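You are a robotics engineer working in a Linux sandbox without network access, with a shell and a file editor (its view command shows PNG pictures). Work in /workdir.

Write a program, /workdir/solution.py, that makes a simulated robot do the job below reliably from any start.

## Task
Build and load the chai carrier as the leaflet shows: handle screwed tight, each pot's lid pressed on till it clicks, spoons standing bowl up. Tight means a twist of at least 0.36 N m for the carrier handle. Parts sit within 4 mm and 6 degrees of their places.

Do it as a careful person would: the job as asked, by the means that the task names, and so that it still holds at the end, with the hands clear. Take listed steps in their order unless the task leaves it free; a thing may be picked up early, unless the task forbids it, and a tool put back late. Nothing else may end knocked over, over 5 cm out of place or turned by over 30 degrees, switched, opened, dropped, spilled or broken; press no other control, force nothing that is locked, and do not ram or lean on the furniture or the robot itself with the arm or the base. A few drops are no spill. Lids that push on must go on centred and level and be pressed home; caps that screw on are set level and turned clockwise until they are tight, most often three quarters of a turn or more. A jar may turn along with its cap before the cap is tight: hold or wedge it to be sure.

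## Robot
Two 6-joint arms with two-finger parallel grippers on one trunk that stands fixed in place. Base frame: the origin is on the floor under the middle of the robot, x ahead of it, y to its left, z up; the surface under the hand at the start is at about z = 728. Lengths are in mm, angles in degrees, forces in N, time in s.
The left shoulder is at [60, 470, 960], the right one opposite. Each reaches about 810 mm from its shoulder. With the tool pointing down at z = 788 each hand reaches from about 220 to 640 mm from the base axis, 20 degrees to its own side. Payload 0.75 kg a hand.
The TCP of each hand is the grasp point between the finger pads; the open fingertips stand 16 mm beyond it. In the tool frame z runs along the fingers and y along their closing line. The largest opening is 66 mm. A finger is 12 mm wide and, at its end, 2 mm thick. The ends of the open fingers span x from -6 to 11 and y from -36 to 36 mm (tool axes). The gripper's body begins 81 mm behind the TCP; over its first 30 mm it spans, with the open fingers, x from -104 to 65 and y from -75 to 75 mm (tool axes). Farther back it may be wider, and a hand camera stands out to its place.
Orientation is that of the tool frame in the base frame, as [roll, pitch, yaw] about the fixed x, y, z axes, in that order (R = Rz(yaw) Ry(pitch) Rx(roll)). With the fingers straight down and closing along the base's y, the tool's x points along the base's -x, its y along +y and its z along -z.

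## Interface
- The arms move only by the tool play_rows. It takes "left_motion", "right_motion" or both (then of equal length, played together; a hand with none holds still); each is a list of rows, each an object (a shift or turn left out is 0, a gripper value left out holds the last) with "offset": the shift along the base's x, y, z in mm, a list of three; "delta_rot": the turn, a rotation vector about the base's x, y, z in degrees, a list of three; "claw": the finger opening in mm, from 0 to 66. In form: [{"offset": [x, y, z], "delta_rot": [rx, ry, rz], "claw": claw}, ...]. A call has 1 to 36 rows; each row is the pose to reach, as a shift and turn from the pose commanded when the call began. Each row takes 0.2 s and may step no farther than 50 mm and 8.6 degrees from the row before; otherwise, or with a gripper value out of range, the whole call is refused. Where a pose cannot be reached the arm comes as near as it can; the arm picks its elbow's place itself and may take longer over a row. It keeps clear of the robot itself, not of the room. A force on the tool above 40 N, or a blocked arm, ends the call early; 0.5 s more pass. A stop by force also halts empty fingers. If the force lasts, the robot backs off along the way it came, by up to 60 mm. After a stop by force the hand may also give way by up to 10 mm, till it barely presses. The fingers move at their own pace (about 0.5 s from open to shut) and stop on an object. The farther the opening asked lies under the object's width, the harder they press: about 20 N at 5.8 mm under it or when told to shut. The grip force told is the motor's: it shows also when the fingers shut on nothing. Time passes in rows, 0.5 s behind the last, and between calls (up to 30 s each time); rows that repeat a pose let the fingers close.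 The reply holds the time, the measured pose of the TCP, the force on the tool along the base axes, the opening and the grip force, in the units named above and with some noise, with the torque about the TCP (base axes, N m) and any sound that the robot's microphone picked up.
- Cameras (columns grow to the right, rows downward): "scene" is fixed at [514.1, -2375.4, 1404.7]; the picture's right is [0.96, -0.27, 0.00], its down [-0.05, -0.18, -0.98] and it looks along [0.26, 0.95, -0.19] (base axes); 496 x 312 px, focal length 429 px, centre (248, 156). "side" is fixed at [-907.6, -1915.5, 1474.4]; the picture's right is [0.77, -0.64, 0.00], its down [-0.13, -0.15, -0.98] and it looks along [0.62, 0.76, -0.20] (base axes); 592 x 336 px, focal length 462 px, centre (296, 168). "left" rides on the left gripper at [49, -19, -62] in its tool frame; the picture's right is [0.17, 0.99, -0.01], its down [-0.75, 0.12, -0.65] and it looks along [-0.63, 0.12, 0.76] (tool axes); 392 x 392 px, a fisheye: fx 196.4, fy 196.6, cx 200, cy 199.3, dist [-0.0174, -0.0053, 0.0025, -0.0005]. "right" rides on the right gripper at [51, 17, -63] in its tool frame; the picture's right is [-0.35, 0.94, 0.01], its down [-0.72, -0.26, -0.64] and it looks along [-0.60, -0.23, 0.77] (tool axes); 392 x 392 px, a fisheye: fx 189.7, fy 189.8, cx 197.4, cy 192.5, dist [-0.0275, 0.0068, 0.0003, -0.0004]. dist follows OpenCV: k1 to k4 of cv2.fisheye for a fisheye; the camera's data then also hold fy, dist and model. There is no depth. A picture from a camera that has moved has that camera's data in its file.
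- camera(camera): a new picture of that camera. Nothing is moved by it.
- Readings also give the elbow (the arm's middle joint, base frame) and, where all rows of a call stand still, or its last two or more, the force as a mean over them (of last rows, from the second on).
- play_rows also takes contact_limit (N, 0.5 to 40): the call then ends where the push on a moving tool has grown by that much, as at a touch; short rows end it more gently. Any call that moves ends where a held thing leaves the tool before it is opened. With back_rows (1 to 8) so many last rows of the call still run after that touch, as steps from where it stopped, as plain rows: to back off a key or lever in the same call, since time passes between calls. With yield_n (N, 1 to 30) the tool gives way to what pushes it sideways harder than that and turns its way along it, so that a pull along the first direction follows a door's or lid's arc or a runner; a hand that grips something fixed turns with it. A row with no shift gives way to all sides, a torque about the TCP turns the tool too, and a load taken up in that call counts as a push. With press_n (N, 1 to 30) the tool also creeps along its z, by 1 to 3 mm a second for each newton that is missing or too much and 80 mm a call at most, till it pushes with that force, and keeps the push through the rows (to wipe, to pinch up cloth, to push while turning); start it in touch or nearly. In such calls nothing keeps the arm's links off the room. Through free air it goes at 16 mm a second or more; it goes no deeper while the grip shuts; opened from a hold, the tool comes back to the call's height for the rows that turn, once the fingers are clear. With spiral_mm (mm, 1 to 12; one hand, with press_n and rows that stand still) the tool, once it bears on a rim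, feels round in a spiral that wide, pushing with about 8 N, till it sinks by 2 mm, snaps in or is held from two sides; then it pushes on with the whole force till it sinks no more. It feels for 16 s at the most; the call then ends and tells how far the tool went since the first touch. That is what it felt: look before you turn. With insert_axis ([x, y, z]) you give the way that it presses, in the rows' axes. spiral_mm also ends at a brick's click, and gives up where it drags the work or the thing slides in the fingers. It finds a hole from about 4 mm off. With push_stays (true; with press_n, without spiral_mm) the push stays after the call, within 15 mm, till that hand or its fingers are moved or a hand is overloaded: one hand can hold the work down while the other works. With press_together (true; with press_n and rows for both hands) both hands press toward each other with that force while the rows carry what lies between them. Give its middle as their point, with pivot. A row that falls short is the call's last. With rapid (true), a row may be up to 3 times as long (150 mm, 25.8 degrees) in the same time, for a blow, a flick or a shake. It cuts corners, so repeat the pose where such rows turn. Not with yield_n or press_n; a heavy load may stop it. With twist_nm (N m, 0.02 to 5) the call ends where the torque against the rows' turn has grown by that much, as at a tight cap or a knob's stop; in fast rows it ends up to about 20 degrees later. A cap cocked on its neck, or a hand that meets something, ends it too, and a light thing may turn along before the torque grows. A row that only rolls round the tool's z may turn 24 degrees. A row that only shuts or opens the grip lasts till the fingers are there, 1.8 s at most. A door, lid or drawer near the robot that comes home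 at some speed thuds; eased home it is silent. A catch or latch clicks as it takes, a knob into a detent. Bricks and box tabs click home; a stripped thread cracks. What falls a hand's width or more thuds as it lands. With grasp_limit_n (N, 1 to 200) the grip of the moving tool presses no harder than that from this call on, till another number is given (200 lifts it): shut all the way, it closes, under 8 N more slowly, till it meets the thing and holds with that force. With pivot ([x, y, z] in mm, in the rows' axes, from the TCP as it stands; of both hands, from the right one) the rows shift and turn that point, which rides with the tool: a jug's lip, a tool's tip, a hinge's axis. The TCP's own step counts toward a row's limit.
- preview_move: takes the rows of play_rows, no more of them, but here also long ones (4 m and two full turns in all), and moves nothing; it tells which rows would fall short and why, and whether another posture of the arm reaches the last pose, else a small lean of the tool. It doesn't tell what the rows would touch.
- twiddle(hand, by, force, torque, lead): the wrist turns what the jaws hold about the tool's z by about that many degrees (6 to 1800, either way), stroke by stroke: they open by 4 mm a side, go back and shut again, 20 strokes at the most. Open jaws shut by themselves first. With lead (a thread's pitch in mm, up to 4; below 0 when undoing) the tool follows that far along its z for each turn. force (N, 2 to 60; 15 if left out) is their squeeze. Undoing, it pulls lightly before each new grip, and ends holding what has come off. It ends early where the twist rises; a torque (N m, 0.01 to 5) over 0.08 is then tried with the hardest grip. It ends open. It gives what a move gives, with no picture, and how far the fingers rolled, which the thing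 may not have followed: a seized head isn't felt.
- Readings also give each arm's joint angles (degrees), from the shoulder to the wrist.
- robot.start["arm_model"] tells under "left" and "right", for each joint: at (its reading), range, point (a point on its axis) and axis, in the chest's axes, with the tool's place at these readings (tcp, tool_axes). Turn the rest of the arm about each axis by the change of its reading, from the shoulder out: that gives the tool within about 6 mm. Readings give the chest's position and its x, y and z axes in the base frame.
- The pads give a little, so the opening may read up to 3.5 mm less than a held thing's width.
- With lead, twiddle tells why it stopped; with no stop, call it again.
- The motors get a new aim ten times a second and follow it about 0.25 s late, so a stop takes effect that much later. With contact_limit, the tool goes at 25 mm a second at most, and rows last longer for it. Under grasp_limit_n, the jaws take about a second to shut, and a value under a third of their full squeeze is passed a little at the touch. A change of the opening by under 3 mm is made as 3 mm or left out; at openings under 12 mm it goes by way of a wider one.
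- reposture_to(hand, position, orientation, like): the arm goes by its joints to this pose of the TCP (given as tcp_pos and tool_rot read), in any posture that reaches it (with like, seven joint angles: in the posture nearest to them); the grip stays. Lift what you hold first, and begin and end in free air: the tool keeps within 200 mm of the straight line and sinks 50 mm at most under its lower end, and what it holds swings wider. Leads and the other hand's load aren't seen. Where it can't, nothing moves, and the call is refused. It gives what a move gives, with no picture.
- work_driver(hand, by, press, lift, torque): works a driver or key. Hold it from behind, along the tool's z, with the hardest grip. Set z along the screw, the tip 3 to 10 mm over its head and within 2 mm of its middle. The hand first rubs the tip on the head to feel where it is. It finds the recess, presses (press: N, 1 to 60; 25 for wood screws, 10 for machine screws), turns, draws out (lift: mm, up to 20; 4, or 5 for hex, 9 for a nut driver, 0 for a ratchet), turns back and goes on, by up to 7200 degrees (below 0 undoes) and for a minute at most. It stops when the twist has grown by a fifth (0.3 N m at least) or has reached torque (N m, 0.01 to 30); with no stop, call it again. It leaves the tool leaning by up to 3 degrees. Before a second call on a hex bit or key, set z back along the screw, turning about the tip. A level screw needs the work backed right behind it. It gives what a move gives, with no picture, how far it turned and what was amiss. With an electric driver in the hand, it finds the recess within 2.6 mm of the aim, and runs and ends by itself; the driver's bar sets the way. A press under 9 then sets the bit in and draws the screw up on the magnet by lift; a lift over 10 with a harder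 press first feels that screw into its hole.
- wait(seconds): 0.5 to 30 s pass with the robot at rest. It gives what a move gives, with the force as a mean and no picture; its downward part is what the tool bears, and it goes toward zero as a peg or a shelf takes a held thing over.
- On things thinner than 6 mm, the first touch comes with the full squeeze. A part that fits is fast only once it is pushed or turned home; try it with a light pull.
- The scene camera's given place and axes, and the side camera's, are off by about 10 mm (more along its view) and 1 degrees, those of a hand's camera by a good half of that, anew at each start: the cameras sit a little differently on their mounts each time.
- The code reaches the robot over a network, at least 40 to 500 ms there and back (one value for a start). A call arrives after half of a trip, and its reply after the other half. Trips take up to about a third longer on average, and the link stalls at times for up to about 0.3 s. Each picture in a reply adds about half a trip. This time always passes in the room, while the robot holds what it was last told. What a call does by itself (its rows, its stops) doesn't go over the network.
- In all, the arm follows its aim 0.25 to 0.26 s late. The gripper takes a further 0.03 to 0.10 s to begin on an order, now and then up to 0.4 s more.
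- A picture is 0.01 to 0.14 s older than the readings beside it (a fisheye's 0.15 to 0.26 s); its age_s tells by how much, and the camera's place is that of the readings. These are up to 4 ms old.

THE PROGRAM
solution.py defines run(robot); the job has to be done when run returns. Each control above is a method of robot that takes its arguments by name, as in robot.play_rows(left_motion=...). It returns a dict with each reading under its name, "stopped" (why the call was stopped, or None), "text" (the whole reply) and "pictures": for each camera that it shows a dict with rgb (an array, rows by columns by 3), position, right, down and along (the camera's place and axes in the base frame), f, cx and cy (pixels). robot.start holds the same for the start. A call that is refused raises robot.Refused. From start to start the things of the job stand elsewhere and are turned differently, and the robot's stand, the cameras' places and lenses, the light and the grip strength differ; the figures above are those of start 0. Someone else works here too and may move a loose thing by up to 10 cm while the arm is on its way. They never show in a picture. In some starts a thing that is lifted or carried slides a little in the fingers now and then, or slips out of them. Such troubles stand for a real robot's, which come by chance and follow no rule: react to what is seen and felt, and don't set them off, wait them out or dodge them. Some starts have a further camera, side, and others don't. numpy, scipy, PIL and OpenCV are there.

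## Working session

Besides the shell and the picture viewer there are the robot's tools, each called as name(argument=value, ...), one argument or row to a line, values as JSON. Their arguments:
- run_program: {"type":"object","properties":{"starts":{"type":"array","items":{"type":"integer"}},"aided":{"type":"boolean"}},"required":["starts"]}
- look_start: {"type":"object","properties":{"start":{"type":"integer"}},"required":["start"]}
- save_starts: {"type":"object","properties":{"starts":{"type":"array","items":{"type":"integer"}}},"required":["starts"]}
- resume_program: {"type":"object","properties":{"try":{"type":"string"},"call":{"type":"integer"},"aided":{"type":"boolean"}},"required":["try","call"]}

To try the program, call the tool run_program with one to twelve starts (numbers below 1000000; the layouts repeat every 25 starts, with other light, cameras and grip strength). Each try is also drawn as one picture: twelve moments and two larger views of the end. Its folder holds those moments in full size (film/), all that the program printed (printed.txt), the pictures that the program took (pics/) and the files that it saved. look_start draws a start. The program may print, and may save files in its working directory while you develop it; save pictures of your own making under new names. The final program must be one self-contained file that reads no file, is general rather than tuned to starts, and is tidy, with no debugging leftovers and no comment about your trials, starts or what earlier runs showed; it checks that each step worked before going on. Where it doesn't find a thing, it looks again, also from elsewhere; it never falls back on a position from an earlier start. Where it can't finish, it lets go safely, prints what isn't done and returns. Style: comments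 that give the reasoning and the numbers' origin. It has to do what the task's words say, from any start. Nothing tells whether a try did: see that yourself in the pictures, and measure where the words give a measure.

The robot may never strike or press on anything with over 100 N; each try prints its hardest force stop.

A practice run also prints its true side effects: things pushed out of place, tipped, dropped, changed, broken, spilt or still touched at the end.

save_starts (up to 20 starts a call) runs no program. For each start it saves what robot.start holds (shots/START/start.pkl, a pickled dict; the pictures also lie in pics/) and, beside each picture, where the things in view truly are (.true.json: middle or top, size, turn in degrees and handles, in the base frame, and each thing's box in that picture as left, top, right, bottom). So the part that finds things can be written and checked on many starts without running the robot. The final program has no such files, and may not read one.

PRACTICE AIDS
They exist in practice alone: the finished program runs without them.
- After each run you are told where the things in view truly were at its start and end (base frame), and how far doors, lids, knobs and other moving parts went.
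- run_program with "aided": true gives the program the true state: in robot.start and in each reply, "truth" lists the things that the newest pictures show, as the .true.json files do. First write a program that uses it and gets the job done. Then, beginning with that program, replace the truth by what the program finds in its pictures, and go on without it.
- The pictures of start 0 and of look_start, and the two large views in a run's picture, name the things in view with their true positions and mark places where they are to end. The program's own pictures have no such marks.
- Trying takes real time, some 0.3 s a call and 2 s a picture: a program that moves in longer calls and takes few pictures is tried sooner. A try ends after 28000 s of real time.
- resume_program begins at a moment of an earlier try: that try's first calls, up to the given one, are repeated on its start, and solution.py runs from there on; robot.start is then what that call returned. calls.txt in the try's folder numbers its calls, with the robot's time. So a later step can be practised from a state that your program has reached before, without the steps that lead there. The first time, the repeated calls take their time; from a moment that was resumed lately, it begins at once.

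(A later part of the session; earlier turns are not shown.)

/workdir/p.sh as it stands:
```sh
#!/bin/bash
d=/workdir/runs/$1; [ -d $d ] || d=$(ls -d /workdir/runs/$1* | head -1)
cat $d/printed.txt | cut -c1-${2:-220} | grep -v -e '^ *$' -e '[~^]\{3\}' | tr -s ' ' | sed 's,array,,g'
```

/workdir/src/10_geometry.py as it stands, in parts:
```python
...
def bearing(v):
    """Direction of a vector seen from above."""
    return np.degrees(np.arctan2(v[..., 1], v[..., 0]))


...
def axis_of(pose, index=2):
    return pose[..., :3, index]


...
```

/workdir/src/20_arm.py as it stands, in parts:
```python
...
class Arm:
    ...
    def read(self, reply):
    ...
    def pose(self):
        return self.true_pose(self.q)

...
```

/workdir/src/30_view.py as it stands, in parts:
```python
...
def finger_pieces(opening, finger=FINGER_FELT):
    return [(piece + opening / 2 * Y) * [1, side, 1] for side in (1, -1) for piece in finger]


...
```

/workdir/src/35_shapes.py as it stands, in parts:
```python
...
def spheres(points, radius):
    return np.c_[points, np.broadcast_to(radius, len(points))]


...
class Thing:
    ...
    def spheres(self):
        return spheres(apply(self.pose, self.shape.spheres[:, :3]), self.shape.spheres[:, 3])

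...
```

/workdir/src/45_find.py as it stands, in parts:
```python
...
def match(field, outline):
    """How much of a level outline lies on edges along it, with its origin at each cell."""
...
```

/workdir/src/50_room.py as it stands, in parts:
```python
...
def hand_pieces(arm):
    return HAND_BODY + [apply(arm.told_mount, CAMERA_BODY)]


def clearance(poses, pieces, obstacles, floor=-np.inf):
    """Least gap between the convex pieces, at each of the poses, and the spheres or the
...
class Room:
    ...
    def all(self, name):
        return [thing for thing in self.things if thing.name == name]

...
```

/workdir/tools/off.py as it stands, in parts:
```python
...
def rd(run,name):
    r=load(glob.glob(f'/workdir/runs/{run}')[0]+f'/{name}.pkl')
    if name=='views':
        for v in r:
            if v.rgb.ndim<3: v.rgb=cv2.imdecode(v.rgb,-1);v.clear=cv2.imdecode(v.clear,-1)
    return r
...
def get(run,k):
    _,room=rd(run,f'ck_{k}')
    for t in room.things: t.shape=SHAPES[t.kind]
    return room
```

```bash
cd /workdir/tools && cat > k2.py <<'E'
from off import *
run='092_start380034'
room=get(run,3)
for t in room.things: print(t.name,t.middle,bearing(axis_of(t.pose,0)))
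L={c:(n,kw,r) for c,n,kw,r in rd(run,'log')}
arm=room.arms[1]
for c in (302,304):
    arm.read(L[c][2])
    for sp in room.all('spoon'):
        print(c,sp.middle,[clearance(arm.pose[None],[p],sp.spheres()) for p in finger_pieces(9)+hand_pieces(arm)])
print(L[305][1])
E
python3 k2.py
```

```text
plate [363.34   9.59 757.06] -94.45559637852547
bowl [ 415.58 -517.98  741.83] 0.0
bowl [ 541.58 -529.98  741.83] 0.0
leaflet [718.23  44.86 856.27] -91.7690009731831
leaflet [ 716.04 -656.11  856.27] -89.36900097318312
base [363.34   9.59 745.31] -94.45559637852547
glass [ 532.97 -274.34  757.5 ] -0.04703767397306508
glass [ 686.09 -276.88  757.26] 0.016342332816587257
glass [416.22 250.69 757.55] -0.002567365033533876
glass [430.12 325.3  757.55] -0.015881421143671994
glass [512.79 288.67 757.6 ] -0.027592368430188172
glass [336.03 313.45 757.99] -0.01161536334015838
block [ 298.38 -277.17  733.35] -92.14483667705079
green lid [ 402.92 -214.53  729.56] 0.04045492212075454
white lid [ 442.41 -357.49  729.47] -0.08411794517784302
green pot [545.77 219.26 750.52] 0.02078098305980955
white pot [317.44 229.17 752.03] -0.021585745823570087
handle [ 312.98 -440.08  724.38] -115.62206979051425
sleeve [363.34   9.59 738.56] 115.54440362147456
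spoon [ 296.27 -285.82  781.46] 0.13035032692885282
spoon [ 351.86 -284.33  781.69] 93.71438923583258
rest [533.33  23.67 723.38] -94.57692154825821
302 [ 296.27 -285.82  781.46] [array([30.]), array([30.]), array([30.]), array([30.]), array([30.]), array([30.])]
302 [ 351.86 -284.33  781.69] [array([30.]), array([30.]), array([30.]), array([30.]), array([30.]), array([30.])]
304 [ 296.27 -285.82  781.46] [array([30.]), array([30.]), array([30.]), array([30.]), array([30.]), array([30.])]
304 [ 351.86 -284.33  781.69] [array([30.]), array([30.]), array([30.]), array([30.]), array([30.]), array([30.])]
{'right_motion': [{'offset': [2.2737367544323206e-13, -5.684341886080802e-14, 3.410605131648481e-13], 'delta_rot': [-1.9379502319992168e-14, -1.0608918357307073e-13, 9.947265053837189e-14]}, {'offset': [6.632872915623636, 0.5355042568449448, 30.71693178965029], 'delta_rot': [0.1738075828706384, -1.959707462245031, -0.14192160165285392]}, {'offset': [4.781805833683734, -0.04669154428273714, 50.44979122078621], 'delta_rot': [0.09840661490606943, -1.7844062943718184, -0.14484887205257108]}, {'offset': [3.5479006907171993, -0.4466538635398365, 70.3929254531447], 'delta_rot': [0.04897027981273615, -1.683741573097416, -0.1479326499903638]}, {'offset': [2.3581433079069143, -0.8194492846458843, 90.34719784234642], 'delta_rot': [0.005453510895566069, -1.5884235355854162, -0.15106001693187807]}, {'offset': [1.2144977777273311, -1.1689941182759185, 110.31104815078538], 'delta_rot': [-0.03299890233607703, -1.500053092583378, -0.15427362653772697]}, {'offset': [0.1170174075159025, -1.498123275756143, 130.28276407591204], 'delta_rot': [-0.06691346557664962, -1.419756552943711, -0.15758502787701043]}, {'offset': [-0.9359640101242803, -1.809191771013218, 150.26059780270418], 'delta_rot': [-0.09667112065220088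, -1.348199175861565, -0.16098770943943363]}, {'offset': [-1.947525079659556, -2.1043537626679836, 170.24287784953242], 'delta_rot': [-0.12259397943144267, -1.285646879659694, -0.16446586754154624]}, {'offset': [8.31763966913337, 5.745851608171108, 163.92117334772433], 'delta_rot': [-0.6945839637406332, 0.6892791339937121, -5.646690994752963]}, {'offset': [20.37982898507795, 12.175135696752363, 165.00197356665547], 'delta_rot': [-0.8399571430260797, 0.9862297208608091, -11.6058475301307]}, {'offset': [32.26222892918736, 18.888358575958932, 165.59050256053388], 'delta_rot': [-0.9868691394306212, 1.2553810184575578, -17.56962549450208]}, {'offset': [43.94030208663747, 25.875172204010426, 165.68902042168133], 'delta_rot': [-1.1330457773978784, 1.496278408472705, -23.538011175610805]}, {'offset': [55.390018019259855, 33.12422124408232, 165.3005863069277], 'delta_rot': [-1.2761695145669314, 1.7085733325339756, -29.51098179537413]}, {'offset': [66.58791123896191, 40.62317148054291, 164.42905362855151], 'delta_rot': [-1.413879321511463, 1.8920239138223258, -35.488505140141505]}, {'offset': [77.51113768403138, 48.35874100254097, 163.07906419085907], 'delta_rot': [-1.5437701959448453, 2.046495771886734, -41.47053914321022]}, {'offset': [88.13752956951714, 56.3167340802338, 161.2560412773862], 'delta_rot': [-1.6633922675935628, 2.1719630548881255, -47.45703141098592]}, {'offset': [98.44564848617142, 64.48207765317375, 158.9661816936822], 'delta_rot': [-1.7702494438862946, 2.268509718638152, -53.44791868273378]}, {'offset': [108.41483662590923, 72.8388603447055, 156.21644677058123], 'delta_rot': [-1.8617975393859445, 2.33633108756557, -59.44312621212464]}, {'offset': [118.02526601533998, 81.3703739106403, 153.014552332917], 'delta_rot': [-1.935441823269843, 2.3757357393110095, -65.44256705667155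]}]}
```

View /workdir/view/k092.png

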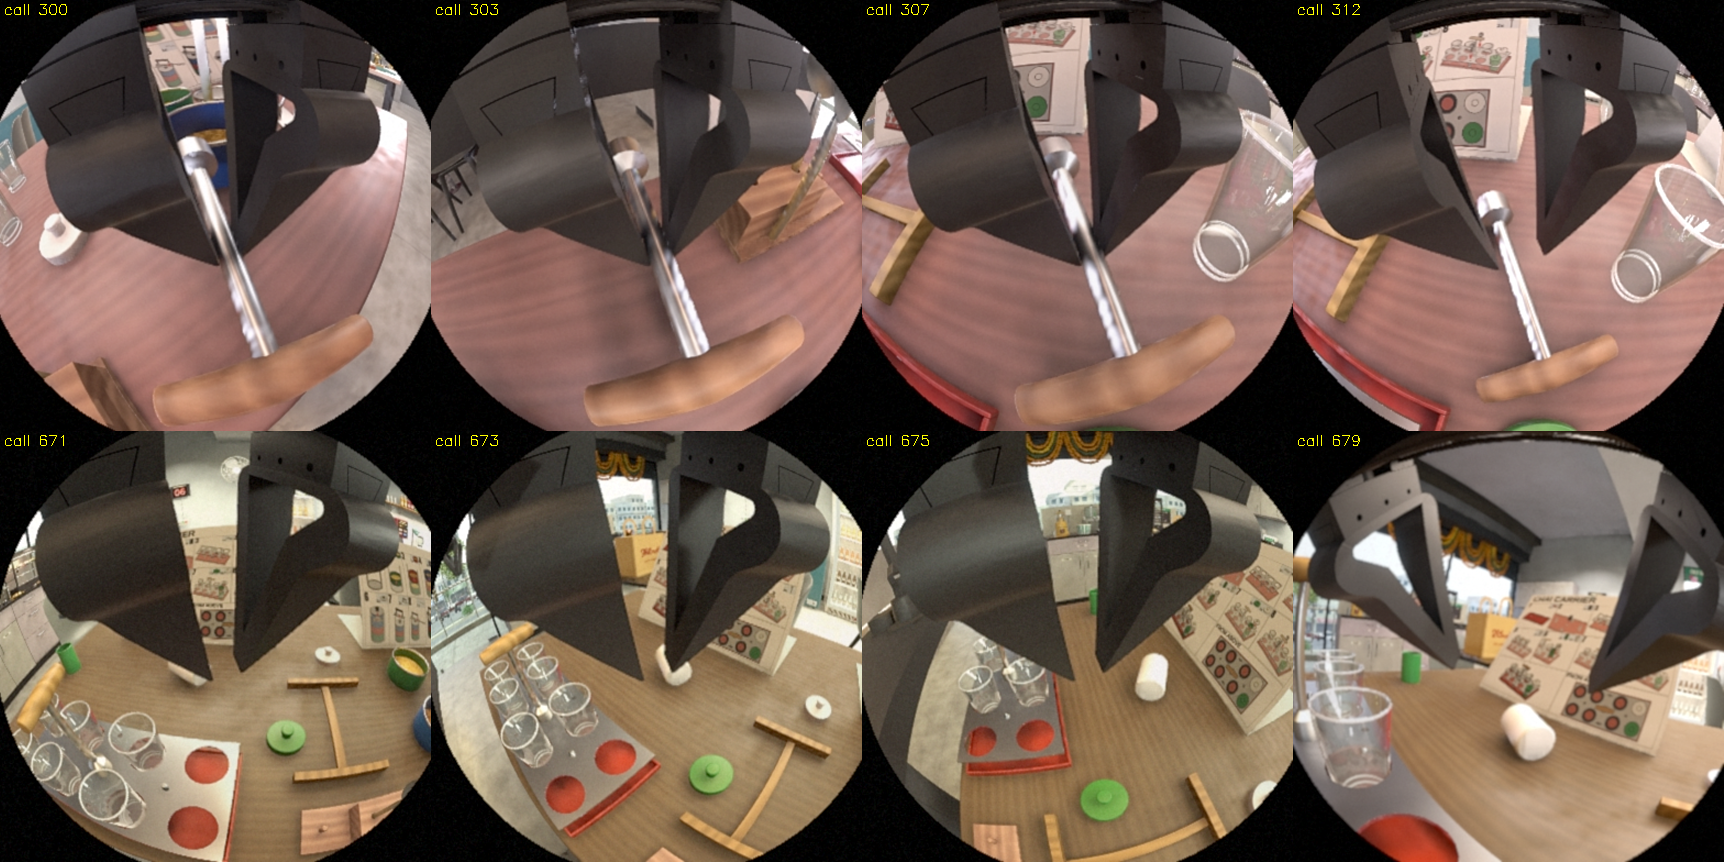

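```bash
cd /workdir && grep -n "BLOCK_HOLES" src/*.py | head -20; grep -n '"block"' src/35_shapes.py; cat src/55_survey.py; cd tools; cat > k3.py <<'E'
from off import *
run='092_start380034'
last=None
for c,n,kw,r in rd(run,'log'):
    if c>330: break
    s=[(t['name'][-6:],t['centre'],t['yaw'],t['tilt']) for t in r.get('truth',[]) if 'stirr' in t['name'] or 'block' in t['name']]
    if s and s!=last: print(c,s);last=s
E
python3 k3.py | head -40
```

```text
src/35_shapes.py:147:BLOCK_HOLES = box((-22, 22), [0], [6])
src/45_find.py:216:    feet = [*apply(block.pose, BLOCK_HOLES)] + [grid[at] + (table + 6) * Z for at in peaks(score, 3)]
src/60_plan.py:135:        holes = room.one("block").pose @ shift(BLOCK_HOLES)
src/70_skills.py:25:        for hole in [*apply(room.one("block").pose, BLOCK_HOLES + 30 * Z), *apply(room.one("plate").pose, SPOON_HOLES)]:
140:    "block": Shape(boxes=[((-40, 40), (-22, 22), (6, 36)), ((-100, 40), (-30, 30), (0, 6))], spacing=3),
# --------------------------------------------------------------------------------------
# Keeping track of the things.
# --------------------------------------------------------------------------------------
# What the job needs, the easiest to tell first, since each rules out its spot for the rest.
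STOCK = {"plate": 1, "base": 1, "glass": 6, "block": 1, "green lid": 1, "white lid": 1,
         "green pot": 1, "white pot": 1, "handle": 1, "sleeve": 1, "spoon": 2}
CROSSWISE = np.arange(-135, -45, 1.2)  # the turns of what is laid out along the table
# Spots that each arm looks at on its side: ahead of the plate's rest and to the side of it,
# the least tilt of the hand, and how far it swings round from its straight way there.
SURVEY = [(170, 70, 25, 0), (300, 200, 25, -35), (350, 250, 30, 0), (320, 280, 25, 35), (300, 370, 20, 0),
          (150, 370, 10, 0), (160, 240, 15, 0), (10, 230, 5, 0), (0, 360, 5, 0)]


def survey(room, swing=0):
    """Pictures of the whole working area."""
    views = []
    for arm, sign in ((room.arms[-1], -1), (room.arms[0], 1)):
        for ahead, aside, tilt, more in SURVEY:
            views += room.look_at(arm, room.on_table([ahead], [aside * sign])[0], swing + more * sign, tilt)
    return views


def region(room, ahead=(-200, 520), aside=(-620, 500)):
    """A grid that covers a part of the table, or all of it."""
    corners = room.on_table(ahead, aside)
    return level_grid(*np.c_[corners.min(0), corners.max(0)][:2])


def map_clutter(room, views):
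    """What has no part in the job: two leaflets at the back, and to the right two bowls,
    beyond which stands a tiffin frame some 230 mm tall."""
    def around(kind, ahead, aside, count, yaws=None):
        sides = ConvexHull(room.on_table(ahead, aside)[:, :2]).equations
        found = [Thing(kind, pose) for score, pose in
                 guesses(kind, RESTS[kind][0], views, region(room, ahead, aside), room.table, 30, yaws) if score > 0.15]
        return [thing for thing in found if np.all(sides @ np.r_[thing.middle[:2], 1] < 0)][:count]

    bowls = around("bowl", (-50, 480), (-720, -340), 2)
    room.things += bowls + around("leaflet", (310, 520), (-250, 250), 1, room.facing + CROSSWISE) \
        + around("leaflet", (180, 600), (-850, -450), 1, room.facing + CROSSWISE)
    beyond = apply(turn(2, room.facing), box((-60, 0, 60), [-130], (0, 60, 120, 180)))
    room.fixtures += [spheres(bowl.middle + beyond, 45) for bowl in bowls]


def take_stock(room, views, grid, ways=1):
    """Search the views for whatever is missing; with two ways, also as it may have fallen.
    Gives the names that stay missing."""
    for name, count in room.wanted.items():
        lack = count - len(room.all(name))
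        if lack and name == "spoon" and room.all("block"):
            room.things += standing_spoons(room.one("block"), views, room.table, room.resting(), lack)
            lack = (count - len(room.all(name))) * (ways > 1)
        if lack:
            as_laid_out = name in ("base", "block") or name in ("plate", "rest") and ways == 1
            room.things += search(name, views, grid, room.table, room.resting(), ways + (name == "handle"), lack,
                                  room.facing + CROSSWISE if as_laid_out else None)
    return [name for name, count in room.wanted.items() if len(room.all(name)) < count]


def prepare(room):
    """Calibrate the arms and find the things, from other sides too if some are hidden."""
    room.things, room.fixtures = [], [DECK]
    plate, views = calibrate(room)
    room.things.append(Thing("plate", plate))
    lengthwise = room.things + search("base", views, patch(room.centre, 400), room.table, room.things)
    room.facing = np.mean([wrap(bearing(axis_of(thing.pose, 1)), 180) for thing in lengthwise])
    views = survey(room)
    map_clutter(room, views)
    for swing in (35, -35, None):
        missing = take_stock(room, views, region(room))
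        note('missing', missing, stock_errors(room))  #DEV
        if not missing or swing is None:
            break
        views += survey(room, swing)
    room.homes = {"base": level(room.one("base").pose, room.table)}
    room.ground = ConvexHull(np.vstack([apply(thing.pose, thing.shape.corners)[:, :2]
                                        for thing in room.things if thing.name in STOCK])).equations
    room.floor = room.table


def level(pose, height):
    """The pose set level at a height."""
    return shift([*origin(pose)[:2], height]) @ turn(2, bearing(axis_of(pose, 0)))


def move_carrier(room, pose):
    room.one("base").pose = pose
    for thing in room.things:
        if thing.seat is not None:
            thing.pose = pose @ thing.seat


def locate_carrier(room, views, spot=0 * Z):
    """Measure the carrier anew, by the ring plate once that is on. Whatever calibration has
    left over is taken up so that the given spot of the carrier comes out right."""
    base, part = room.one("base"), room.top_of_carrier()
    seat = np.eye(4) if part is base else part.seat
    best, screens = None, [thing for thing in room.things if thing is not part]
    for y, x, yaw in zip(*combos((0, -9, 9), (0, -9, 9), (0, -5, 5))):
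        guess = level(base.pose, room.table) @ shift([x, y, 0]) @ turn(2, yaw)
        fit = Fit(part.shape.outline, guess @ seat, views, (8, 8, 2, 0.4, 0.4, 3), (8, 6, 4, 3, 2, 2),
                  screens, guess @ shift(spot))
        if best is None or fit.share > best.share + 0.05:
            best = fit
        if best.share > 0.62:
            break
    pose = best.pose @ inv(seat) @ shift(spot)
    note('carrier', best.share, best.count, untwist(inv(level(base.pose, room.table) @ shift(spot)) @ pose))  #DEV
    unmoved = norm(origin(pose) - apply(base.pose, spot)) < 2.5  # a glimpse is enough to tell that
    seen = best.share > 0.52 and best.count > (14 if unmoved and best.share > 0.7 else 35 if best.share > 0.8 else 50)
    if seen:
        move_carrier(room, level(pose, origin(pose)[2]) @ shift(-spot))
    return seen


def find_carrier(room, arm=None):
    """Look at the carrier, and search round about if it has been moved."""
    base = room.one("base")
    views = look_round(room, base.middle, (0,), arm)
    if views and not locate_carrier(room, views):
        name, rise = ("base", 0) if room.top_of_carrier() is base else ("plate", PLATE_SEAT - PLATE_REST)
        views += look_round(room, base.middle, (-35, 35), arm)
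        for found in search(name, views, patch(base.middle, 320), room.table + rise, [], yaws=room.facing + CROSSWISE):
            move_carrier(room, level(found.pose, room.table))


def look_round(room, spot, swings=(-35, 0, 35), arm=None):
    spot = np.r_[spot[:2], room.table + 20]
    return [view for swing in swings for view in room.look_at(arm or room.nearest_arm(spot), spot, swing, 20)]


def find_mouth(room, pot):
    """A toppled pot has the same outline either way round: look at its ends, as far as the arms get."""
    views = [view for arm in room.arms for end in pot.pose @ POT_ENDS for view in room.look_at(
        arm, pot.middle, np.clip(wrap(bearing(-axis_of(end)) - arm.outward(pot.middle)), -60, 60), 30, 150)]
    found = refit(pot, views, room.resting())
    if found.merit > 1:
        pot.pose = found.pose
    top, bottom = (hollow(end, views) for end in pot.pose @ POT_ENDS)
    note('MOUTH', len(views), found.merit, top, bottom, axis_of(pot.pose))  #DEV
    if bottom > top:
        pot.pose = pot.pose @ POT_ENDS[1] @ inv(POT_ENDS[0])


def look_again(room, everywhere):
    """After trouble: find anew the thing that was being handled, near its last spot or else
    anywhere, standing or lying. Till then the hands keep above all that may have moved."""
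    def review(things, grid, least):
        merits = {}
        for thing in things:
            near = [view for view in best_views(thing, views) if norm(view.eye - thing.middle) < 450]
            found = refit_widely(thing, near, room.resting())
            if found.in_view > 0.4 or found.merit > 1 or thing is room.in_work:  # what is out of sight is not missed
                thing.pose, merits[thing] = found.pose, found.merit
        sure = [thing for thing in room.things if merits.get(thing, least) >= least]
        room.things = list(sure)
        take_stock(room, views, grid, 2)
        for thing, merit in merits.items():  # a faint sight of it counts unless a clearer one turns up
            like = room.all(thing.name)
            if 1 < merit < least and not any(other.takes_up(thing.middle, 15) for other in like):
                weaker = [other for other in like if other not in [*sure, *merits] and other.merit < merit + 0.1]
                if len(like) < room.wanted[thing.name]:
                    room.things.append(thing)
                elif weaker:
                    room.things[room.things.index(weaker[-1])] = thing

    thing, views = room.in_work, []
    loose = [other for other in room.resting() if other.name in room.wanted and other not in room.carrier()]
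    room.floor = room.table + 110
    try:
        find_carrier(room)
        if thing in loose:
            views += look_round(room, thing.middle)
            review(room.all("block") + room.loose("spoon") if thing.kind == "spoon" else [thing],
                   patch(thing.middle, 130 + thing.shape.size), 1.4)
        if everywhere or any(len(room.all(name)) < count for name, count in room.wanted.items()):
            views += survey(room, 25 * (-1)**len(room.failed))
            review([other for other in loose if other in room.things], region(room), 1)
        for pot in [other for other in room.things if other.kind == "pot" and other.toppled]:
            find_mouth(room, pot)
        for rest in room.all("rest") if thing and thing.kind == "rest" else ():
            if axis_of(rest.pose, 0) @ axis_of(thing.pose, 0) < 0:  # its ends look alike, but it has not spun round
                rest.pose = rest.pose @ HALF_TURN[1]
        note('looked again', stock_errors(room))  #DEV
    finally:
        room.floor = room.table


1 [(' spoon', [299.0, -287.0, 783.0], -179.0, 2), (' spoon', [324.0, -320.0, 783.0], 131.0, 0)]
87 [(' block', [301.0, -277.0, 735.0], -92.0, 0)]
95 [(' spoon', [299.0, -287.0, 783.0], -179.0, 2), (' spoon', [324.0, -320.0, 783.0], 131.0, 0)]
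97 [(' block', [301.0, -277.0, 735.0], -92.0, 0)]
99 [(' spoon', [299.0, -287.0, 783.0], -179.0, 2), (' spoon', [324.0, -320.0, 783.0], 131.0, 0)]
121 [(' block', [301.0, -277.0, 735.0], -92.0, 0)]
129 [(' spoon', [324.0, -320.0, 783.0], 131.0, 0), (' block', [301.0, -277.0, 735.0], -92.0, 0)]
133 [(' spoon', [299.0, -287.0, 783.0], -179.0, 2), (' spoon', [324.0, -320.0, 783.0], 131.0, 0)]
167 [(' spoon', [324.0, -320.0, 783.0], 131.0, 0)]
185 [(' block', [301.0, -277.0, 735.0], -92.0, 0)]
189 [(' spoon', [299.0, -287.0, 783.0], -179.0, 2), (' spoon', [324.0, -320.0, 783.0], 131.0, 0)]
247 [(' block', [301.0, -277.0, 735.0], -92.0, 0)]
293 [(' spoon', [324.0, -320.0, 783.0], 131.0, 0), (' block', [301.0, -277.0, 735.0], -92.0, 0)]
302 [(' spoon', [324.0, -319.0, 783.0], 131.0, 0), (' block', [301.0, -277.0, 735.0], -92.0, 0)]
303 [(' spoon', [299.0, -287.0, 783.0], -179.0, 2), (' spoon', [324.0, -319.0, 783.0], 131.0, 0), (' block', [301.0, -277.0, 735.0], -92.0, 0)]
304 [(' spoon', [299.0, -287.0, 783.0], -179.0, 2), (' spoon', [324.0, -319.0, 783.0], 141.0, 0), (' block', [301.0, -277.0, 735.0], -92.0, 0)]
305 [(' spoon', [299.0, -287.0, 783.0], -179.0, 2), (' spoon', [317.0, -379.0, 721.0], -38.0, 90), (' block', [301.0, -277.0, 735.0], -93.0, 0)]
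306 [(' spoon', [299.0, -287.0, 783.0], -179.0, 2), (' spoon', [317.0, -379.0, 721.0], -38.0, 90)]
307 [(' block', [301.0, -277.0, 735.0], -93.0, 0)]
316 [(' spoon', [299.0, -287.0, 783.0], -179.0, 2), (' block', [301.0, -277.0, 735.0], -93.0, 0)]
319 [(' spoon', [299.0, -287.0, 783.0], -179.0, 2), (' spoon', [317.0, -379.0, 721.0], -38.0, 90), (' block', [301.0, -277.0, 735.0], -93.0, 0)]
321 [(' spoon', [299.0, -287.0, 783.0], -179.0, 2), (' block', [301.0, -277.0, 735.0], -93.0, 0)]
```

```bash
cd /workdir && sed -n 1,60p src/45_find.py; sed -n 165,230p src/45_find.py; ./p.sh 092_start380034 230 | head -12 | cut -c1-230
```

```text
# --------------------------------------------------------------------------------------
# Finding things. Seen from anywhere, a level rim falls on the same spot of a plane at its
# own height; so the edges of all views are laid on that plane and searched for the rim.
# --------------------------------------------------------------------------------------
# The ways a thing can rest: its pose on the table, the height of the rim or contour that is
# searched for, and the turn after which it looks the same. The first is the usual way.
ON_SIDE = turn(0, 90)
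RESTS = {
    "plate": [(shift(height * Z), height, 180) for height in (PLATE_REST, PIN_TOP)],
    "base": [(np.eye(4), 10, 180)],
    "sleeve": [(np.eye(4), 34, 0), (shift(11 * Z) @ ON_SIDE, 11, 180)],
    "handle": [(shift(13 * Z) @ turn(0, 91), 11, 360), (shift(3 * Z), BAR_HEIGHT + 3, 180)],
    "glass": [(np.eye(4), 85, 0), (shift(21 * Z) @ turn(0, 85), 25, 360)],
    "pot": [(np.eye(4), 70, 0), (shift(25 * Z) @ ON_SIDE, 25, 360)],
    "lid": [(np.eye(4), 11, 0)],
    "spoon": [(shift(3 * Z) @ ON_SIDE, 3, 360)],
    "rest": [(np.eye(4), 16, 180)],
    "block": [(np.eye(4), 36, 360)],
    "bowl": [(np.eye(4), 51, 0)],
    "leaflet": [(LEANING, 2, 360)],
}
# How far a resting thing may be off: along x, y and z of the room, then about them.
STANDING, LYING = (8, 8, 0.7, 0.1, 0.1, 8), (8, 8, 3, 3, 3, 8)


def laid_flat(views, grid, height):
    """The views' edge field and their darkness against the surroundings, on a level plane.
    Near and steep views count most."""
    total, weights = 0.0, 0.03
    for view in views:
        tone, clear = view.tone_at(grid + height * Z)
        way = view.eye - grid - height * Z
        weight = np.float32(clear * way[..., 2] / 200 * (200 / norm(way))**4)[..., None]
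        stretch = np.maximum(1, norm(way)**1.5 / np.abs(way[..., 2])**0.5 / view.focal[0] / CELL)
        light = tone.max(2) * clear
        dark = blur(light, 9) / (blur(clear, 9) + 1e-3) - blur(light, 2) / (blur(clear, 2) + 1e-3)
        total = total + np.dstack([edge_field(tone, clear, 0.7, 0.03 / stretch), dark]) * weight
        weights = weights + weight
    return total / weights


def match(field, outline):
    """How much of a level outline lies on edges along it, with its origin at each cell."""
    half = int(np.abs(outline[:, :2]).max() / CELL) + 4
    angle = 2 * np.radians(bearing(outline[:, 3:6]) + 90)
    span = np.arange(-half, half + 1)[:, None]
    rows, columns = (np.exp(-(span - outline[:, k] / CELL)**2) for k in (0, 1))
    return sum(cv2.filter2D(field[..., k], -1, np.float32(rows * wave(angle) @ columns.T),
                            borderType=cv2.BORDER_CONSTANT)
               for k, wave in enumerate((np.cos, np.sin))) / (np.pi * len(outline))


def peaks(score, count):
    """The cells of the highest local maxima."""
    found = map(tuple, np.argwhere((score == ndimage.maximum_filter(score, 15)) & (score > 0.05)))
    return sorted(found, key=lambda at: -score[at])[:count]


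def guesses(kind, rest, views, grid, table, count, yaws=None):
    """The likeliest poses of a thing that rests in a given way, each with its score."""
        if thing.merit > 1 and not any(other.takes_up(thing.middle, 15) for other in found):
            found.append(thing)
    return found[:count]


POT_ENDS = np.array([shift(69.3 * Z), shift(1 * Z) @ turn(0, 180)])


def hollow(end, views):
    """Over 0 if that end of a pot is its mouth. How much darker than its rim it is and how
    uneven add up to 0.1 to 0.35 for the bottom, and to 0.45 to 1 for the mouth."""
    votes = 0.0
    for view in views:
        facing = unit(apply(inv(end), view.eye))[2]
        tone, clear = view.tone_at(apply(end, np.vstack([ring(0, radius, 24)[:, :3] for radius in (23.3, 7, 12, 17)])))
        if facing > 0.15 and clear.all():
            dark, light = np.percentile(tone[24:].mean(1), (12, 90))
            votes += facing * np.clip(np.median(tone[:24].mean(1)) + light - 2 * dark - 0.4, -0.25, 0.25)
            note('hollow', facing, np.median(tone[:24].mean(1)) + light - 2 * dark)  #DEV
    return votes


def stands_out(view, points):
    """How clearly a thin upright rod shows at each point, from 0 to 1, and if it is in view."""
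    aside = 5 * unit(np.cross(view.eye - points, Z))
    (left, a), (middle, b), (right, c) = (view.tone_at(points + k * aside) for k in (-1, 0, 1))
    return np.tanh(np.minimum(norm(middle - left), norm(middle - right)) / 0.2), a * b * c


def stems(views, grid, table):
    """How clearly such a rod stands over each cell, above the spoons' block or the plate."""
    total, weights = 0.0, 0.3
    for view in views:
        for height in table + np.array([47, 58, 69, 80]):
            clearly, seen = stands_out(view, grid + height * Z)
            weight = seen * norm((view.eye - grid)[..., :2]) * 200 / norm(view.eye - grid - height * Z)**2
            total, weights = total + weight * clearly, weights + weight
    return total / weights


def spoon_at(foot, views, screens):
    """The spoon that stands on a spot, turned any way and leaning a little."""
    tries = [refit(Thing("spoon", shift(foot) @ turn(2, yaw)), views, screens,
                   (1.5, 1.5, 0.7, 2.5, 2.5, 20), foot + 15 * Z, (4, 3, 2, 2)) for yaw in range(0, 180, 30)]
    return max(tries, key=lambda spoon: spoon.merit)


def standing_spoons(block, views, table, others, count):
    """Up to `count` spoons: in the block's holes, or else upright somewhere near it."""
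    grid = patch(origin(block.pose), 130)
    score = stems(views, grid, table)
    feet = [*apply(block.pose, BLOCK_HOLES)] + [grid[at] + (table + 6) * Z for at in peaks(score, 3)]
    found = []
    for i, foot in enumerate(feet):
        if not any(norm(foot - other) < 15 for other in feet[:i]) \
                and not any(other.takes_up(foot, 12) for other in others if other is not block):
            spoon = spoon_at(foot, views, others)
            rank = spoon.merit * score[norm((grid - foot)[..., :2]) < 5].max() + 0.1 * (i < 2)
            note('spoon', apply(inv(block.pose), foot), spoon.merit, rank)  #DEV
            if spoon.merit > (1 if i < 2 else 1.15):  # away from the holes, any upright edge might pass for one
                found.append((rank, spoon))
    return [spoon for _, spoon in sorted(found, key=lambda pair: -pair[0])][:count]


[47/20] calibration misfit [2.4 2.2 4.4 2.8 1.7 1.9 2.4 1.9 3. 3.6 1.3 1. 1.2 0.8 1.2 0.9 1.6 2.1 1.4 2.4]
[84/38] spoon [-22. 0. 6.] 1.1 0.71
[84/38] spoon [22. 0. 6.] 0.88 0.53
[84/38] missing ['spoon'] []
[88/39] !!MOVED leaflet [764.0, 40.0, 850.0] [760.0, -662.0, 850.0] 0 hands [1154, 345]
[118/54] spoon [22. 0. 6.] 0.87 0.48
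[118/54] spoon [-72.6 -92.8 6.4] 0.68 0.61
[118/54] missing ['spoon'] []
[152/70] spoon [22. 0. 6.] 0.99 0.53
[152/70] spoon [-72.6 -92.8 6.4] 0.68 0.61
[152/70] spoon [ 8. -105.8 6.4] 0.56 0.4
[152/70] spoon [ 9.1 24.4 6.5] 1.13 0.72
```

```bash
cd /workdir && ls runs/089_start* -d | head -2; ls $(ls -d runs/089_start* | head -1); grep -H '^\[[0-9/]*\] spoon \[' runs/0[789]*_start*/printed.txt | tr -s ' ' | grep -v '22\. 0\. 6\.' | sed 's/printed.txt//; s/runs\///' | awk '{print}' | head -80; ./p.sh 092_start380034 230 | grep -n 'spoon \[\|missing' | cut -c1-200
```

```text
runs/089_start130023
runs/089_start140049
calls.txt
ck_0.pkl
ck_1.pkl
ck_10.pkl
ck_11.pkl
ck_12.pkl
ck_13.pkl
ck_14.pkl
ck_15.pkl
ck_16.pkl
ck_17.pkl
ck_18.pkl
ck_19.pkl
ck_2.pkl
ck_3.pkl
ck_4.pkl
ck_5.pkl
ck_6.pkl
ck_7.pkl
ck_8.pkl
ck_9.pkl
film
film.png
log.pkl
pics
printed.txt
rec.pkl
solution.py
views.pkl
073_start235/:[1042/18] spoon [ 33.8 -96.2 6. ] 0.77 0.59
073_start235/:[1042/18] spoon [ 52.2 -95. 6. ] 0.76 0.54
073_start235/:[1042/18] spoon [ -0.6 -30.3 5.9] 1.01 0.7
073_start235/:[1058/23] spoon [-103.3 -40.9 6.6] 0.53 0.42
073_start235/:[1058/23] spoon [-96.3 -74.4 6.7] 0.53 0.38
073_start235/:[1093/40] spoon [-103.3 -40.9 7.2] 0.46 0.27
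073_start235/:[1105/44] spoon [-22. -0. 6.] 0.7 0.44
073_start235/:[1105/44] spoon [ -21.4 -126.2 7.2] 0.76 0.62
073_start235/:[1105/44] spoon [ 81.5 -101.5 7.2] 1.08 0.8
073_start235/:[1105/44] spoon [ 99.9 -100.3 7.2] 1.03 0.76
074_start234/:[84/38] spoon [-22. -0. 6.] 1.06 0.79
074_start234/:[84/38] spoon [22. -0. 6.] 0.69 0.52
074_start234/:[84/38] spoon [126. 54.8 6.4] 0.39 0.27
074_start234/:[118/54] spoon [22. -0. 6.] 0.88 0.56
074_start234/:[118/54] spoon [ 9.1 24.4 6.5] 1.42 0.98
074_start239/:[67/30] spoon [ -32.3 -124.1 6.3] 1.09 0.89
074_start239/:[67/30] spoon [ -48.5 -102.6 6.3] 1.02 0.8
074_start241/:[84/38] spoon [-22. -0. 6.] 1.7 1.58
074_start241/:[84/38] spoon [22. -0. 6.] 1.68 1.6
074_start243/:[84/38] spoon [-147.9 -68.4 6.6] 1.05 0.7
074_start244/:[85/38] spoon [-22. -0. 6.] 1.72 1.48
074_start244/:[85/38] spoon [22. -0. 6.] 1.5 1.12
074_start244/:[85/38] spoon [ 68.7 -57.1 6. ] 0.86 0.59
074_start245/:[85/38] spoon [-22. -0. 6.] 1.26 0.98
074_start245/:[85/38] spoon [ 80.7 -95.1 8.4] 0.69 0.54
074_start246/:[84/38] spoon [ 62.1 -95.1 6.3] 1.02 0.8
074_start246/:[84/38] spoon [-59.4 -73.8 6.3] 0.61 0.47
074_start247/:[84/38] spoon [ 3.2 26.5 6.3] 1.09 0.77
074_start247/:[807/140] spoon [-115.1 -85.6 7. ] 0.63 0.4
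074_start247/:[807/140] spoon [-87. -84.4 7. ] 0.72 0.46
074_start247/:[840/156] spoon [ 14.2 -123.2 6.6] 0.6 0.39
074_start247/:[840/156] spoon [-86.9 -84.5 6.6] 0.61 0.39
074_start247/:[878/173] spoon [-8.9 25.2 6.4] 1.04 0.77
074_start247/:[878/173] spoon [-60. 31.4 6.4] 0.94 0.55
074_start247/:[878/173] spoon [101. 120.3 6.3] 0.53 0.31
074_start247/:[893/178] spoon [22. -0. 6.] 0.44 0.26
074_start247/:[893/178] spoon [137.2 -72.8 6.6] 0.76 0.58
074_start247/:[893/178] spoon [-79.5 -79.6 6.7] 0.86 0.62
074_start247/:[926/194] spoon [137.3 -72.5 6.3] 0.79 0.59
074_start247/:[926/194] spoon [-49.5 -76.2 6.4] 0.56 0.38
074_start247/:[964/211] spoon [-22. -0. 6.] 0.86 0.61
074_start247/:[964/211] spoon [-7. 25.4 6.3] 1.02 0.76
074_start247/:[964/211] spoon [-43.4 27.2 6.3] 0.84 0.53
074_start247/:[964/211] spoon [-60. 31.3 6.3] 0.95 0.59
074_start249/:[84/38] spoon [-39.9 4.5 5.5] 0.63 0.47
074_start250/:[84/38] spoon [-22. -0. 6.] 1.57 1.31
074_start250/:[84/38] spoon [-45.8 -86.2 6.5] 0.78 0.56
078_start1000/:[84/38] spoon [-22. -0. 6.] 1.52 1.31
078_start1000/:[84/38] spoon [22. -0. 6.] 1.61 1.41
078_start1000/:[84/38] spoon [-31. -87.5 6.6] 0.57 0.41
078_start1003/:[84/38] spoon [-31.5 -25.5 7. ] 0.8 0.62
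078_start1004/:[84/38] spoon [ 6.3 -27.1 6.2] 0.93 0.63
078_start1005/:[84/38] spoon [-22. -0. 6.] 1.58 1.12
078_start1006/:[84/38] spoon [-22. -0. 6.] 1.71 1.35
078_start1007/:[84/38] spoon [22. -0. 6.] 1.41 1.28
078_start1008/:[84/38] spoon [-22. -0. 6.] 1.41 1.18
078_start1008/:[84/38] spoon [ 71.2 -96.6 6.5] 1.03 0.7
078_start1009/:[84/38] spoon [ -1.2 -22.1 6.5] 0.73 0.55
078_start1009/:[118/54] spoon [-66.7 -96.4 6.5] 0.65 0.45
078_start1009/:[152/70] spoon [ 9.2 24.3 6.5] 1.28 0.9
078_start1009/:[152/70] spoon [-66.7 -96.4 6.5] 0.65 0.41
078_start1011/:[84/38] spoon [ -42.7 -150.1 7.6] 1.24 0.9
080_start1013/:[84/38] spoon [-21.5 -93.7 6.5] 0.72 0.54
080_start1014/:[67/30] spoon [-22. -0. 6.] 1.24 1.12
080_start1014/:[67/30] spoon [22. -0. 6.] 1.55 1.19
080_start1014/:[67/30] spoon [ 25.7 -56. 6.4] 0.52 0.41
080_start1015/:[84/38] spoon [-22. -0. 6.] 1.77 1.65
080_start1015/:[84/38] spoon [-135.1 -69.3 7.1] 0.68 0.51
080_start1017/:[84/38] spoon [-83. -96.9 7.6] 0.97 0.65
080_start1018/:[84/38] spoon [-125.7 -76.8 6.6] 0.96 0.77
080_start1019/:[85/38] spoon [-44.5 -95. 6.7] 0.96 0.8
080_start1021/:[84/38] spoon [22. -0. 6.] 1.57 1.45
080_start1021/:[84/38] spoon [-106.1 -71.5 6.4] 1.0 0.74
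080_start1023/:[84/38] spoon [ 13.7 -122. 7.4] 0.42 0.3
083_start1024/:[84/38] spoon [-22. -0. 6.] 1.71 1.38
083_start1024/:[84/38] spoon [22. -0. 6.] 1.57 1.43
083_start1024/:[84/38] spoon [-79.3 -64.8 7. ] 1.08 0.8
083_start2000/:[84/38] spoon [-35.1 -94.9 6.4] 0.48 0.33
083_start2000/:[84/38] spoon [ -3.8 -74.6 6.4] 0.83 0.54
083_start2000/:[84/38] spoon [ 22.9 -66.2 6.4] 0.66 0.42
2:[84/38] spoon [-22. 0. 6.] 1.1 0.71
3:[84/38] spoon [22. 0. 6.] 0.88 0.53
4:[84/38] missing ['spoon'] []
6:[118/54] spoon [22. 0. 6.] 0.87 0.48
7:[118/54] spoon [-72.6 -92.8 6.4] 0.68 0.61
8:[118/54] missing ['spoon'] []
9:[152/70] spoon [22. 0. 6.] 0.99 0.53
10:[152/70] spoon [-72.6 -92.8 6.4] 0.68 0.61
11:[152/70] spoon [ 8. -105.8 6.4] 0.56 0.4
12:[152/70] spoon [ 9.1 24.4 6.5] 1.13 0.72
13:[152/70] missing ['spoon'] []
53:[250/93] spoon [22. 0. 6.] 0 0.1
54:[250/93] spoon [-24.1 55.1 6.5] 1.15 0.93
55:[250/93] spoon [-42. 52.5 6.5] 0.97 0.75
56:[250/93] spoon [15.7 62.6 6.5] 1.04 0.7
81:[305/102] !!MOVED stirring spoon [324.0, -319.0, 783.0] [317.0, -379.0, 721.0] 90 hands [841, 219]
298:[873/168] spoon [22. 0. 6.] 0.85 0.44
299:[873/168] spoon [115.5 -79.2 6.4] 0.67 0.56
300:[873/168] spoon [-22.2 -89. 6.4] 0.85 0.66
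318:[901/172] !!MOVED stirring spoon [424.0, 1.0, 782.0] [317.0, -379.0, 721.0] 90 hands [841, 61]
```

```bash
cd /workdir && cat > /tmp/sp.py <<'E'
import re,glob
rows=[]
for f in sorted(glob.glob('runs/0[5-9]*_start*/printed.txt')):
    for l in open(f):
        m=re.match(r'\[(\d+)/\d+\] spoon \[\s*(\S+)\s+(\S+)\s+(\S+)\s*\] (\S+) (\S+)',l)
        if m:
            c,x,y,z,me,ra=map(float,m.groups())
            st=int(f.split('start')[1].split('/')[0])
            if not(abs(abs(x)-22)<.01 and abs(y)<.01) and (me>1.1 or (abs(y)<33 and -102<x<42 and me>.9)): print(f[5:].split('/')[0],st%25,int(c),x,y,me,ra)
E
python3 /tmp/sp.py
```

```text
050_start175 0 84 122.4 -22.2 1.13 0.83
050_start178 3 84 -39.1 -10.4 1.24 0.94
050_start182 7 84 -46.8 -1.8 0.99 0.74
050_start182 7 883 67.6 -90.2 1.56 1.23
050_start182 7 883 92.9 -108.3 1.53 1.15
050_start182 7 952 -17.1 -19.0 1.07 0.85
050_start182 7 1038 4.3 -1.3 0.94 0.67
050_start184 9 84 11.0 24.5 1.65 1.22
051_start192 17 84 126.9 -92.8 1.38 0.88
051_start207 7 84 -47.9 -4.1 0.91 0.69
052_start201 1 84 -35.2 -83.6 1.29 0.94
052_start201 1 84 9.9 -27.8 0.97 0.68
052_start202 2 73 39.8 -34.9 1.28 0.97
052_start202 2 73 54.6 14.6 1.17 0.86
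052_start202 2 73 16.5 17.9 1.05 0.77
052_start209 9 118 11.0 26.4 1.26 0.94
058_start822 22 84 -2.9 27.8 1.06 0.73
064_start219 19 84 -3.2 -16.8 0.97 0.72
067_start230 5 84 -90.2 -3.0 0.96 0.79
068_start233 8 84 65.4 -96.4 1.12 0.85
068_start234 9 118 9.1 24.4 1.32 0.89
068_start239 14 67 -30.7 -126.5 1.19 0.94
073_start235 10 1042 -0.6 -30.3 1.01 0.7
074_start234 9 118 9.1 24.4 1.42 0.98
074_start247 22 84 3.2 26.5 1.09 0.77
074_start247 22 878 -8.9 25.2 1.04 0.77
074_start247 22 878 -60.0 31.4 0.94 0.55
074_start247 22 964 -7.0 25.4 1.02 0.76
074_start247 22 964 -60.0 31.3 0.95 0.59
078_start1004 4 84 6.3 -27.1 0.93 0.63
078_start1009 9 152 9.2 24.3 1.28 0.9
078_start1011 11 84 -42.7 -150.1 1.24 0.9
083_start6509 9 123 -13.2 -20.5 1.29 0.94
083_start6509 9 716 10.9 26.5 1.79 1.55
091_start250009 9 84 8.7 -21.7 0.95 0.71
091_start250009 9 84 11.2 24.4 1.37 0.98
092_start250009 9 84 10.8 -21.6 1.05 0.83
092_start250009 9 84 11.1 24.4 1.46 1.11
092_start380034 9 152 9.1 24.4 1.13 0.72
092_start380034 9 250 -24.1 55.1 1.15 0.93
```

```bash
cd /workdir && cp -r src src_bak_092 && cat tools/ed.py && ./p.sh 092_start340244 230 | sed -n '/CHECKPOINT 11/,$p' | cut -c1-200 | head -70
```

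```text
def sub(f,*pairs):
    f='/workdir/'+(f if '/' in f else 'src/'+f);s=open(f).read()
    for a,b in zip(pairs[::2],pairs[1::2]):
        if isinstance(a,tuple):
            assert s.count(a[0])==1,(f,a[0],s.count(a[0]));i=s.index(a[0]);j=s.index(a[1],i+1) if a[1] else len(s);s=s[:i]+b+s[j:]
        else:
            assert s.count(a)==1,(f,a,s.count(a));s=s.replace(a,b)
    open(f,'w').write(s)
[647/108] CHECKPOINT 11 clock 1140.7 MB 674
[648/108] PLAN white pot right True 0.92 21.03 21.0 [ 1.4 0.8 62.8] [378.7 -14.1 722.4]
[650/109] seen white pot 2.23 [-0.3 -0.1 -0.3 0. 0. 0.1]
[657/109] at [-2.8 -1.4 -2.3 0.1 -0.3 0. ]
[658/109] width 48.3 [-2.6 -1.8 -2.4 0.2 -0.4 -0.1]
[660/110] hold white pot 0.83 93 [ 0.3 0.2 0.7 -1. 0.1 0.3] 48.3
[661/110] !!MOVED white sugar pot [613.0, -137.0, 806.0] [594.0, 29.0, 744.0] 90 hands [522, 221]
[661/110] robot says {'stopped': 'stopped in row 11 (right hand): the held thing left the tool; the commanded pose is now the measured one', 'heard': 'thud', 'stopped in row 11 (right hand)': 'the hel
Trouble with the white pot in its hole: the white pot has slipped out of the fingers.
[661/110] TROUBLE Trouble at insert>hover>travel>_devfollow>follow>play
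[668/111] carrier 0.85 332 [-0.1 -0.4 0.4 0.2 0.1 0.1]
[687/117] hollow 0.77 0.07
[687/117] hollow 0.61 -0.06
[687/117] hollow 0.69 0.47
[687/117] MOUTH 3 2.03 -0.35 0.04 [-0.7 -0.7 -0. ]
[687/117] looked again [('spoon', ([ 264.6, -234.7, 784.3]), 45)]
Trouble with the white pot in its hole: no hand can get at the white pot.
[687/117] TROUBLE Trouble at insert>fetch>pick>grasp>get_ready
[692/118] carrier 0.91 320 [-0. 0.2 0.5 0.2 0.1 0. ]
[747/141] hollow 0.64 0.56
[747/141] hollow 0.79 0.13
[747/141] hollow 0.65 0.07
[747/141] MOUTH 3 2.11 0.1 -0.36 [ 0.7 0.7 -0. ]
[747/141] looked again [('leaflet', ([777.1, 71.2, 858.4]), 59), ('leaflet', ([ 646.2, -578.8, 858.4]), 625)]
Trouble with the white pot in its hole: no hand can get at the white pot.
[747/141] TROUBLE Trouble at insert>fetch>pick>grasp>get_ready
[752/142] carrier 0.87 329 [ 0.1 -0.1 0.2 0.2 0.1 -0.1]
[809/166] hollow 0.64 0.57
[809/166] hollow 0.79 0.14
[809/166] hollow 0.65 0.12
[809/166] MOUTH 3 2.07 0.11 -0.36 [ 0.7 0.7 -0. ]
[809/166] looked again [('leaflet', ([777.1, 71.2, 858.4]), 59), ('leaflet', ([ 646.2, -578.8, 858.4]), 625)]
Trouble with the white pot in its hole: no hand can get at the white pot.
[809/166] TROUBLE Trouble at insert>fetch>pick>grasp>get_ready
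[814/167] carrier 0.87 325 [-0.1 0.2 0.3 0.2 0. 0.1]
[869/190] hollow 0.65 0.49
[869/190] hollow 0.8 0.09
[869/190] hollow 0.64 0.08
[869/190] MOUTH 3 2.11 0.06 -0.36 [ 0.7 0.7 -0. ]
[869/190] looked again [('leaflet', ([777.1, 71.2, 858.4]), 59), ('leaflet', ([ 646.2, -578.8, 858.4]), 625)]
Trouble with the white pot in its hole: no hand can get at the white pot.
[869/190] TROUBLE Trouble at insert>fetch>pick>grasp>get_ready
Trouble with the carrier and the plate's rest back in their places: no hand can get at the white pot.
[872/190] TROUBLE Trouble at put_back>pick>grasp>get_ready
[874/191] carrier 0.88 329 [ 0.2 -0. 0.2 0.2 0. 0. ]
[892/197] hollow 0.62 0.47
[892/197] hollow 0.8 0.16
[892/197] hollow 0.66 0.03
[892/197] MOUTH 3 2.0 0.04 -0.36 [ 0.7 0.7 -0. ]
[892/197] looked again [('leaflet', ([777.1, 71.2, 858.4]), 59), ('leaflet', ([ 646.2, -578.8, 858.4]), 625)]
Trouble with the carrier and the plate's rest back in their places: no hand can get at the white pot.
[892/197] TROUBLE Trouble at put_back>pick>grasp>get_ready
[897/198] carrier 0.88 331 [ 0.1 -0.3 -0.3 0.2 0.1 0. ]
[951/221] hollow 0.65 0.42
[951/221] hollow 0.8 0.1
[951/221] hollow 0.66 0.04
[951/221] MOUTH 3 2.02 0.02 -0.37 [ 0.7 0.7 -0. ]
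[951/221] looked again [('leaflet', ([777.1, 71.2, 858.4]), 59), ('leaflet', ([ 646.2, -578.8, 858.4]), 625)]
Trouble with the carrier and the plate's rest back in their places: no hand can get at the white pot.
[951/221] TROUBLE Trouble at put_back>pick>grasp>get_ready
[956/222] carrier 0.88 327 [-0.2 0.5 0.3 0.3 0. -0. ]
[1013/246] hollow 0.64 0.59
[1013/246] hollow 0.79 0.11
[1013/246] hollow 0.65 0.05
[1013/246] MOUTH 3 2.06 0.12 -0.36 [ 0.7 0.7 -0. ]
[1013/246] looked again [('leaflet', ([777.1, 71.2, 858.4]), 59), ('leaflet', ([ 646.2, -578.8, 858.4]), 625)]
Trouble with the carrier and the plate's rest back in their places: no hand can get at the white pot.
[1013/246] TROUBLE Trouble at put_back>pick>grasp>get_ready
[1018/247] carrier 0.9 331 [ 0.1 -0.2 0. 0.2 0. 0. ]
[1073/270] hollow 0.64 0.49
```

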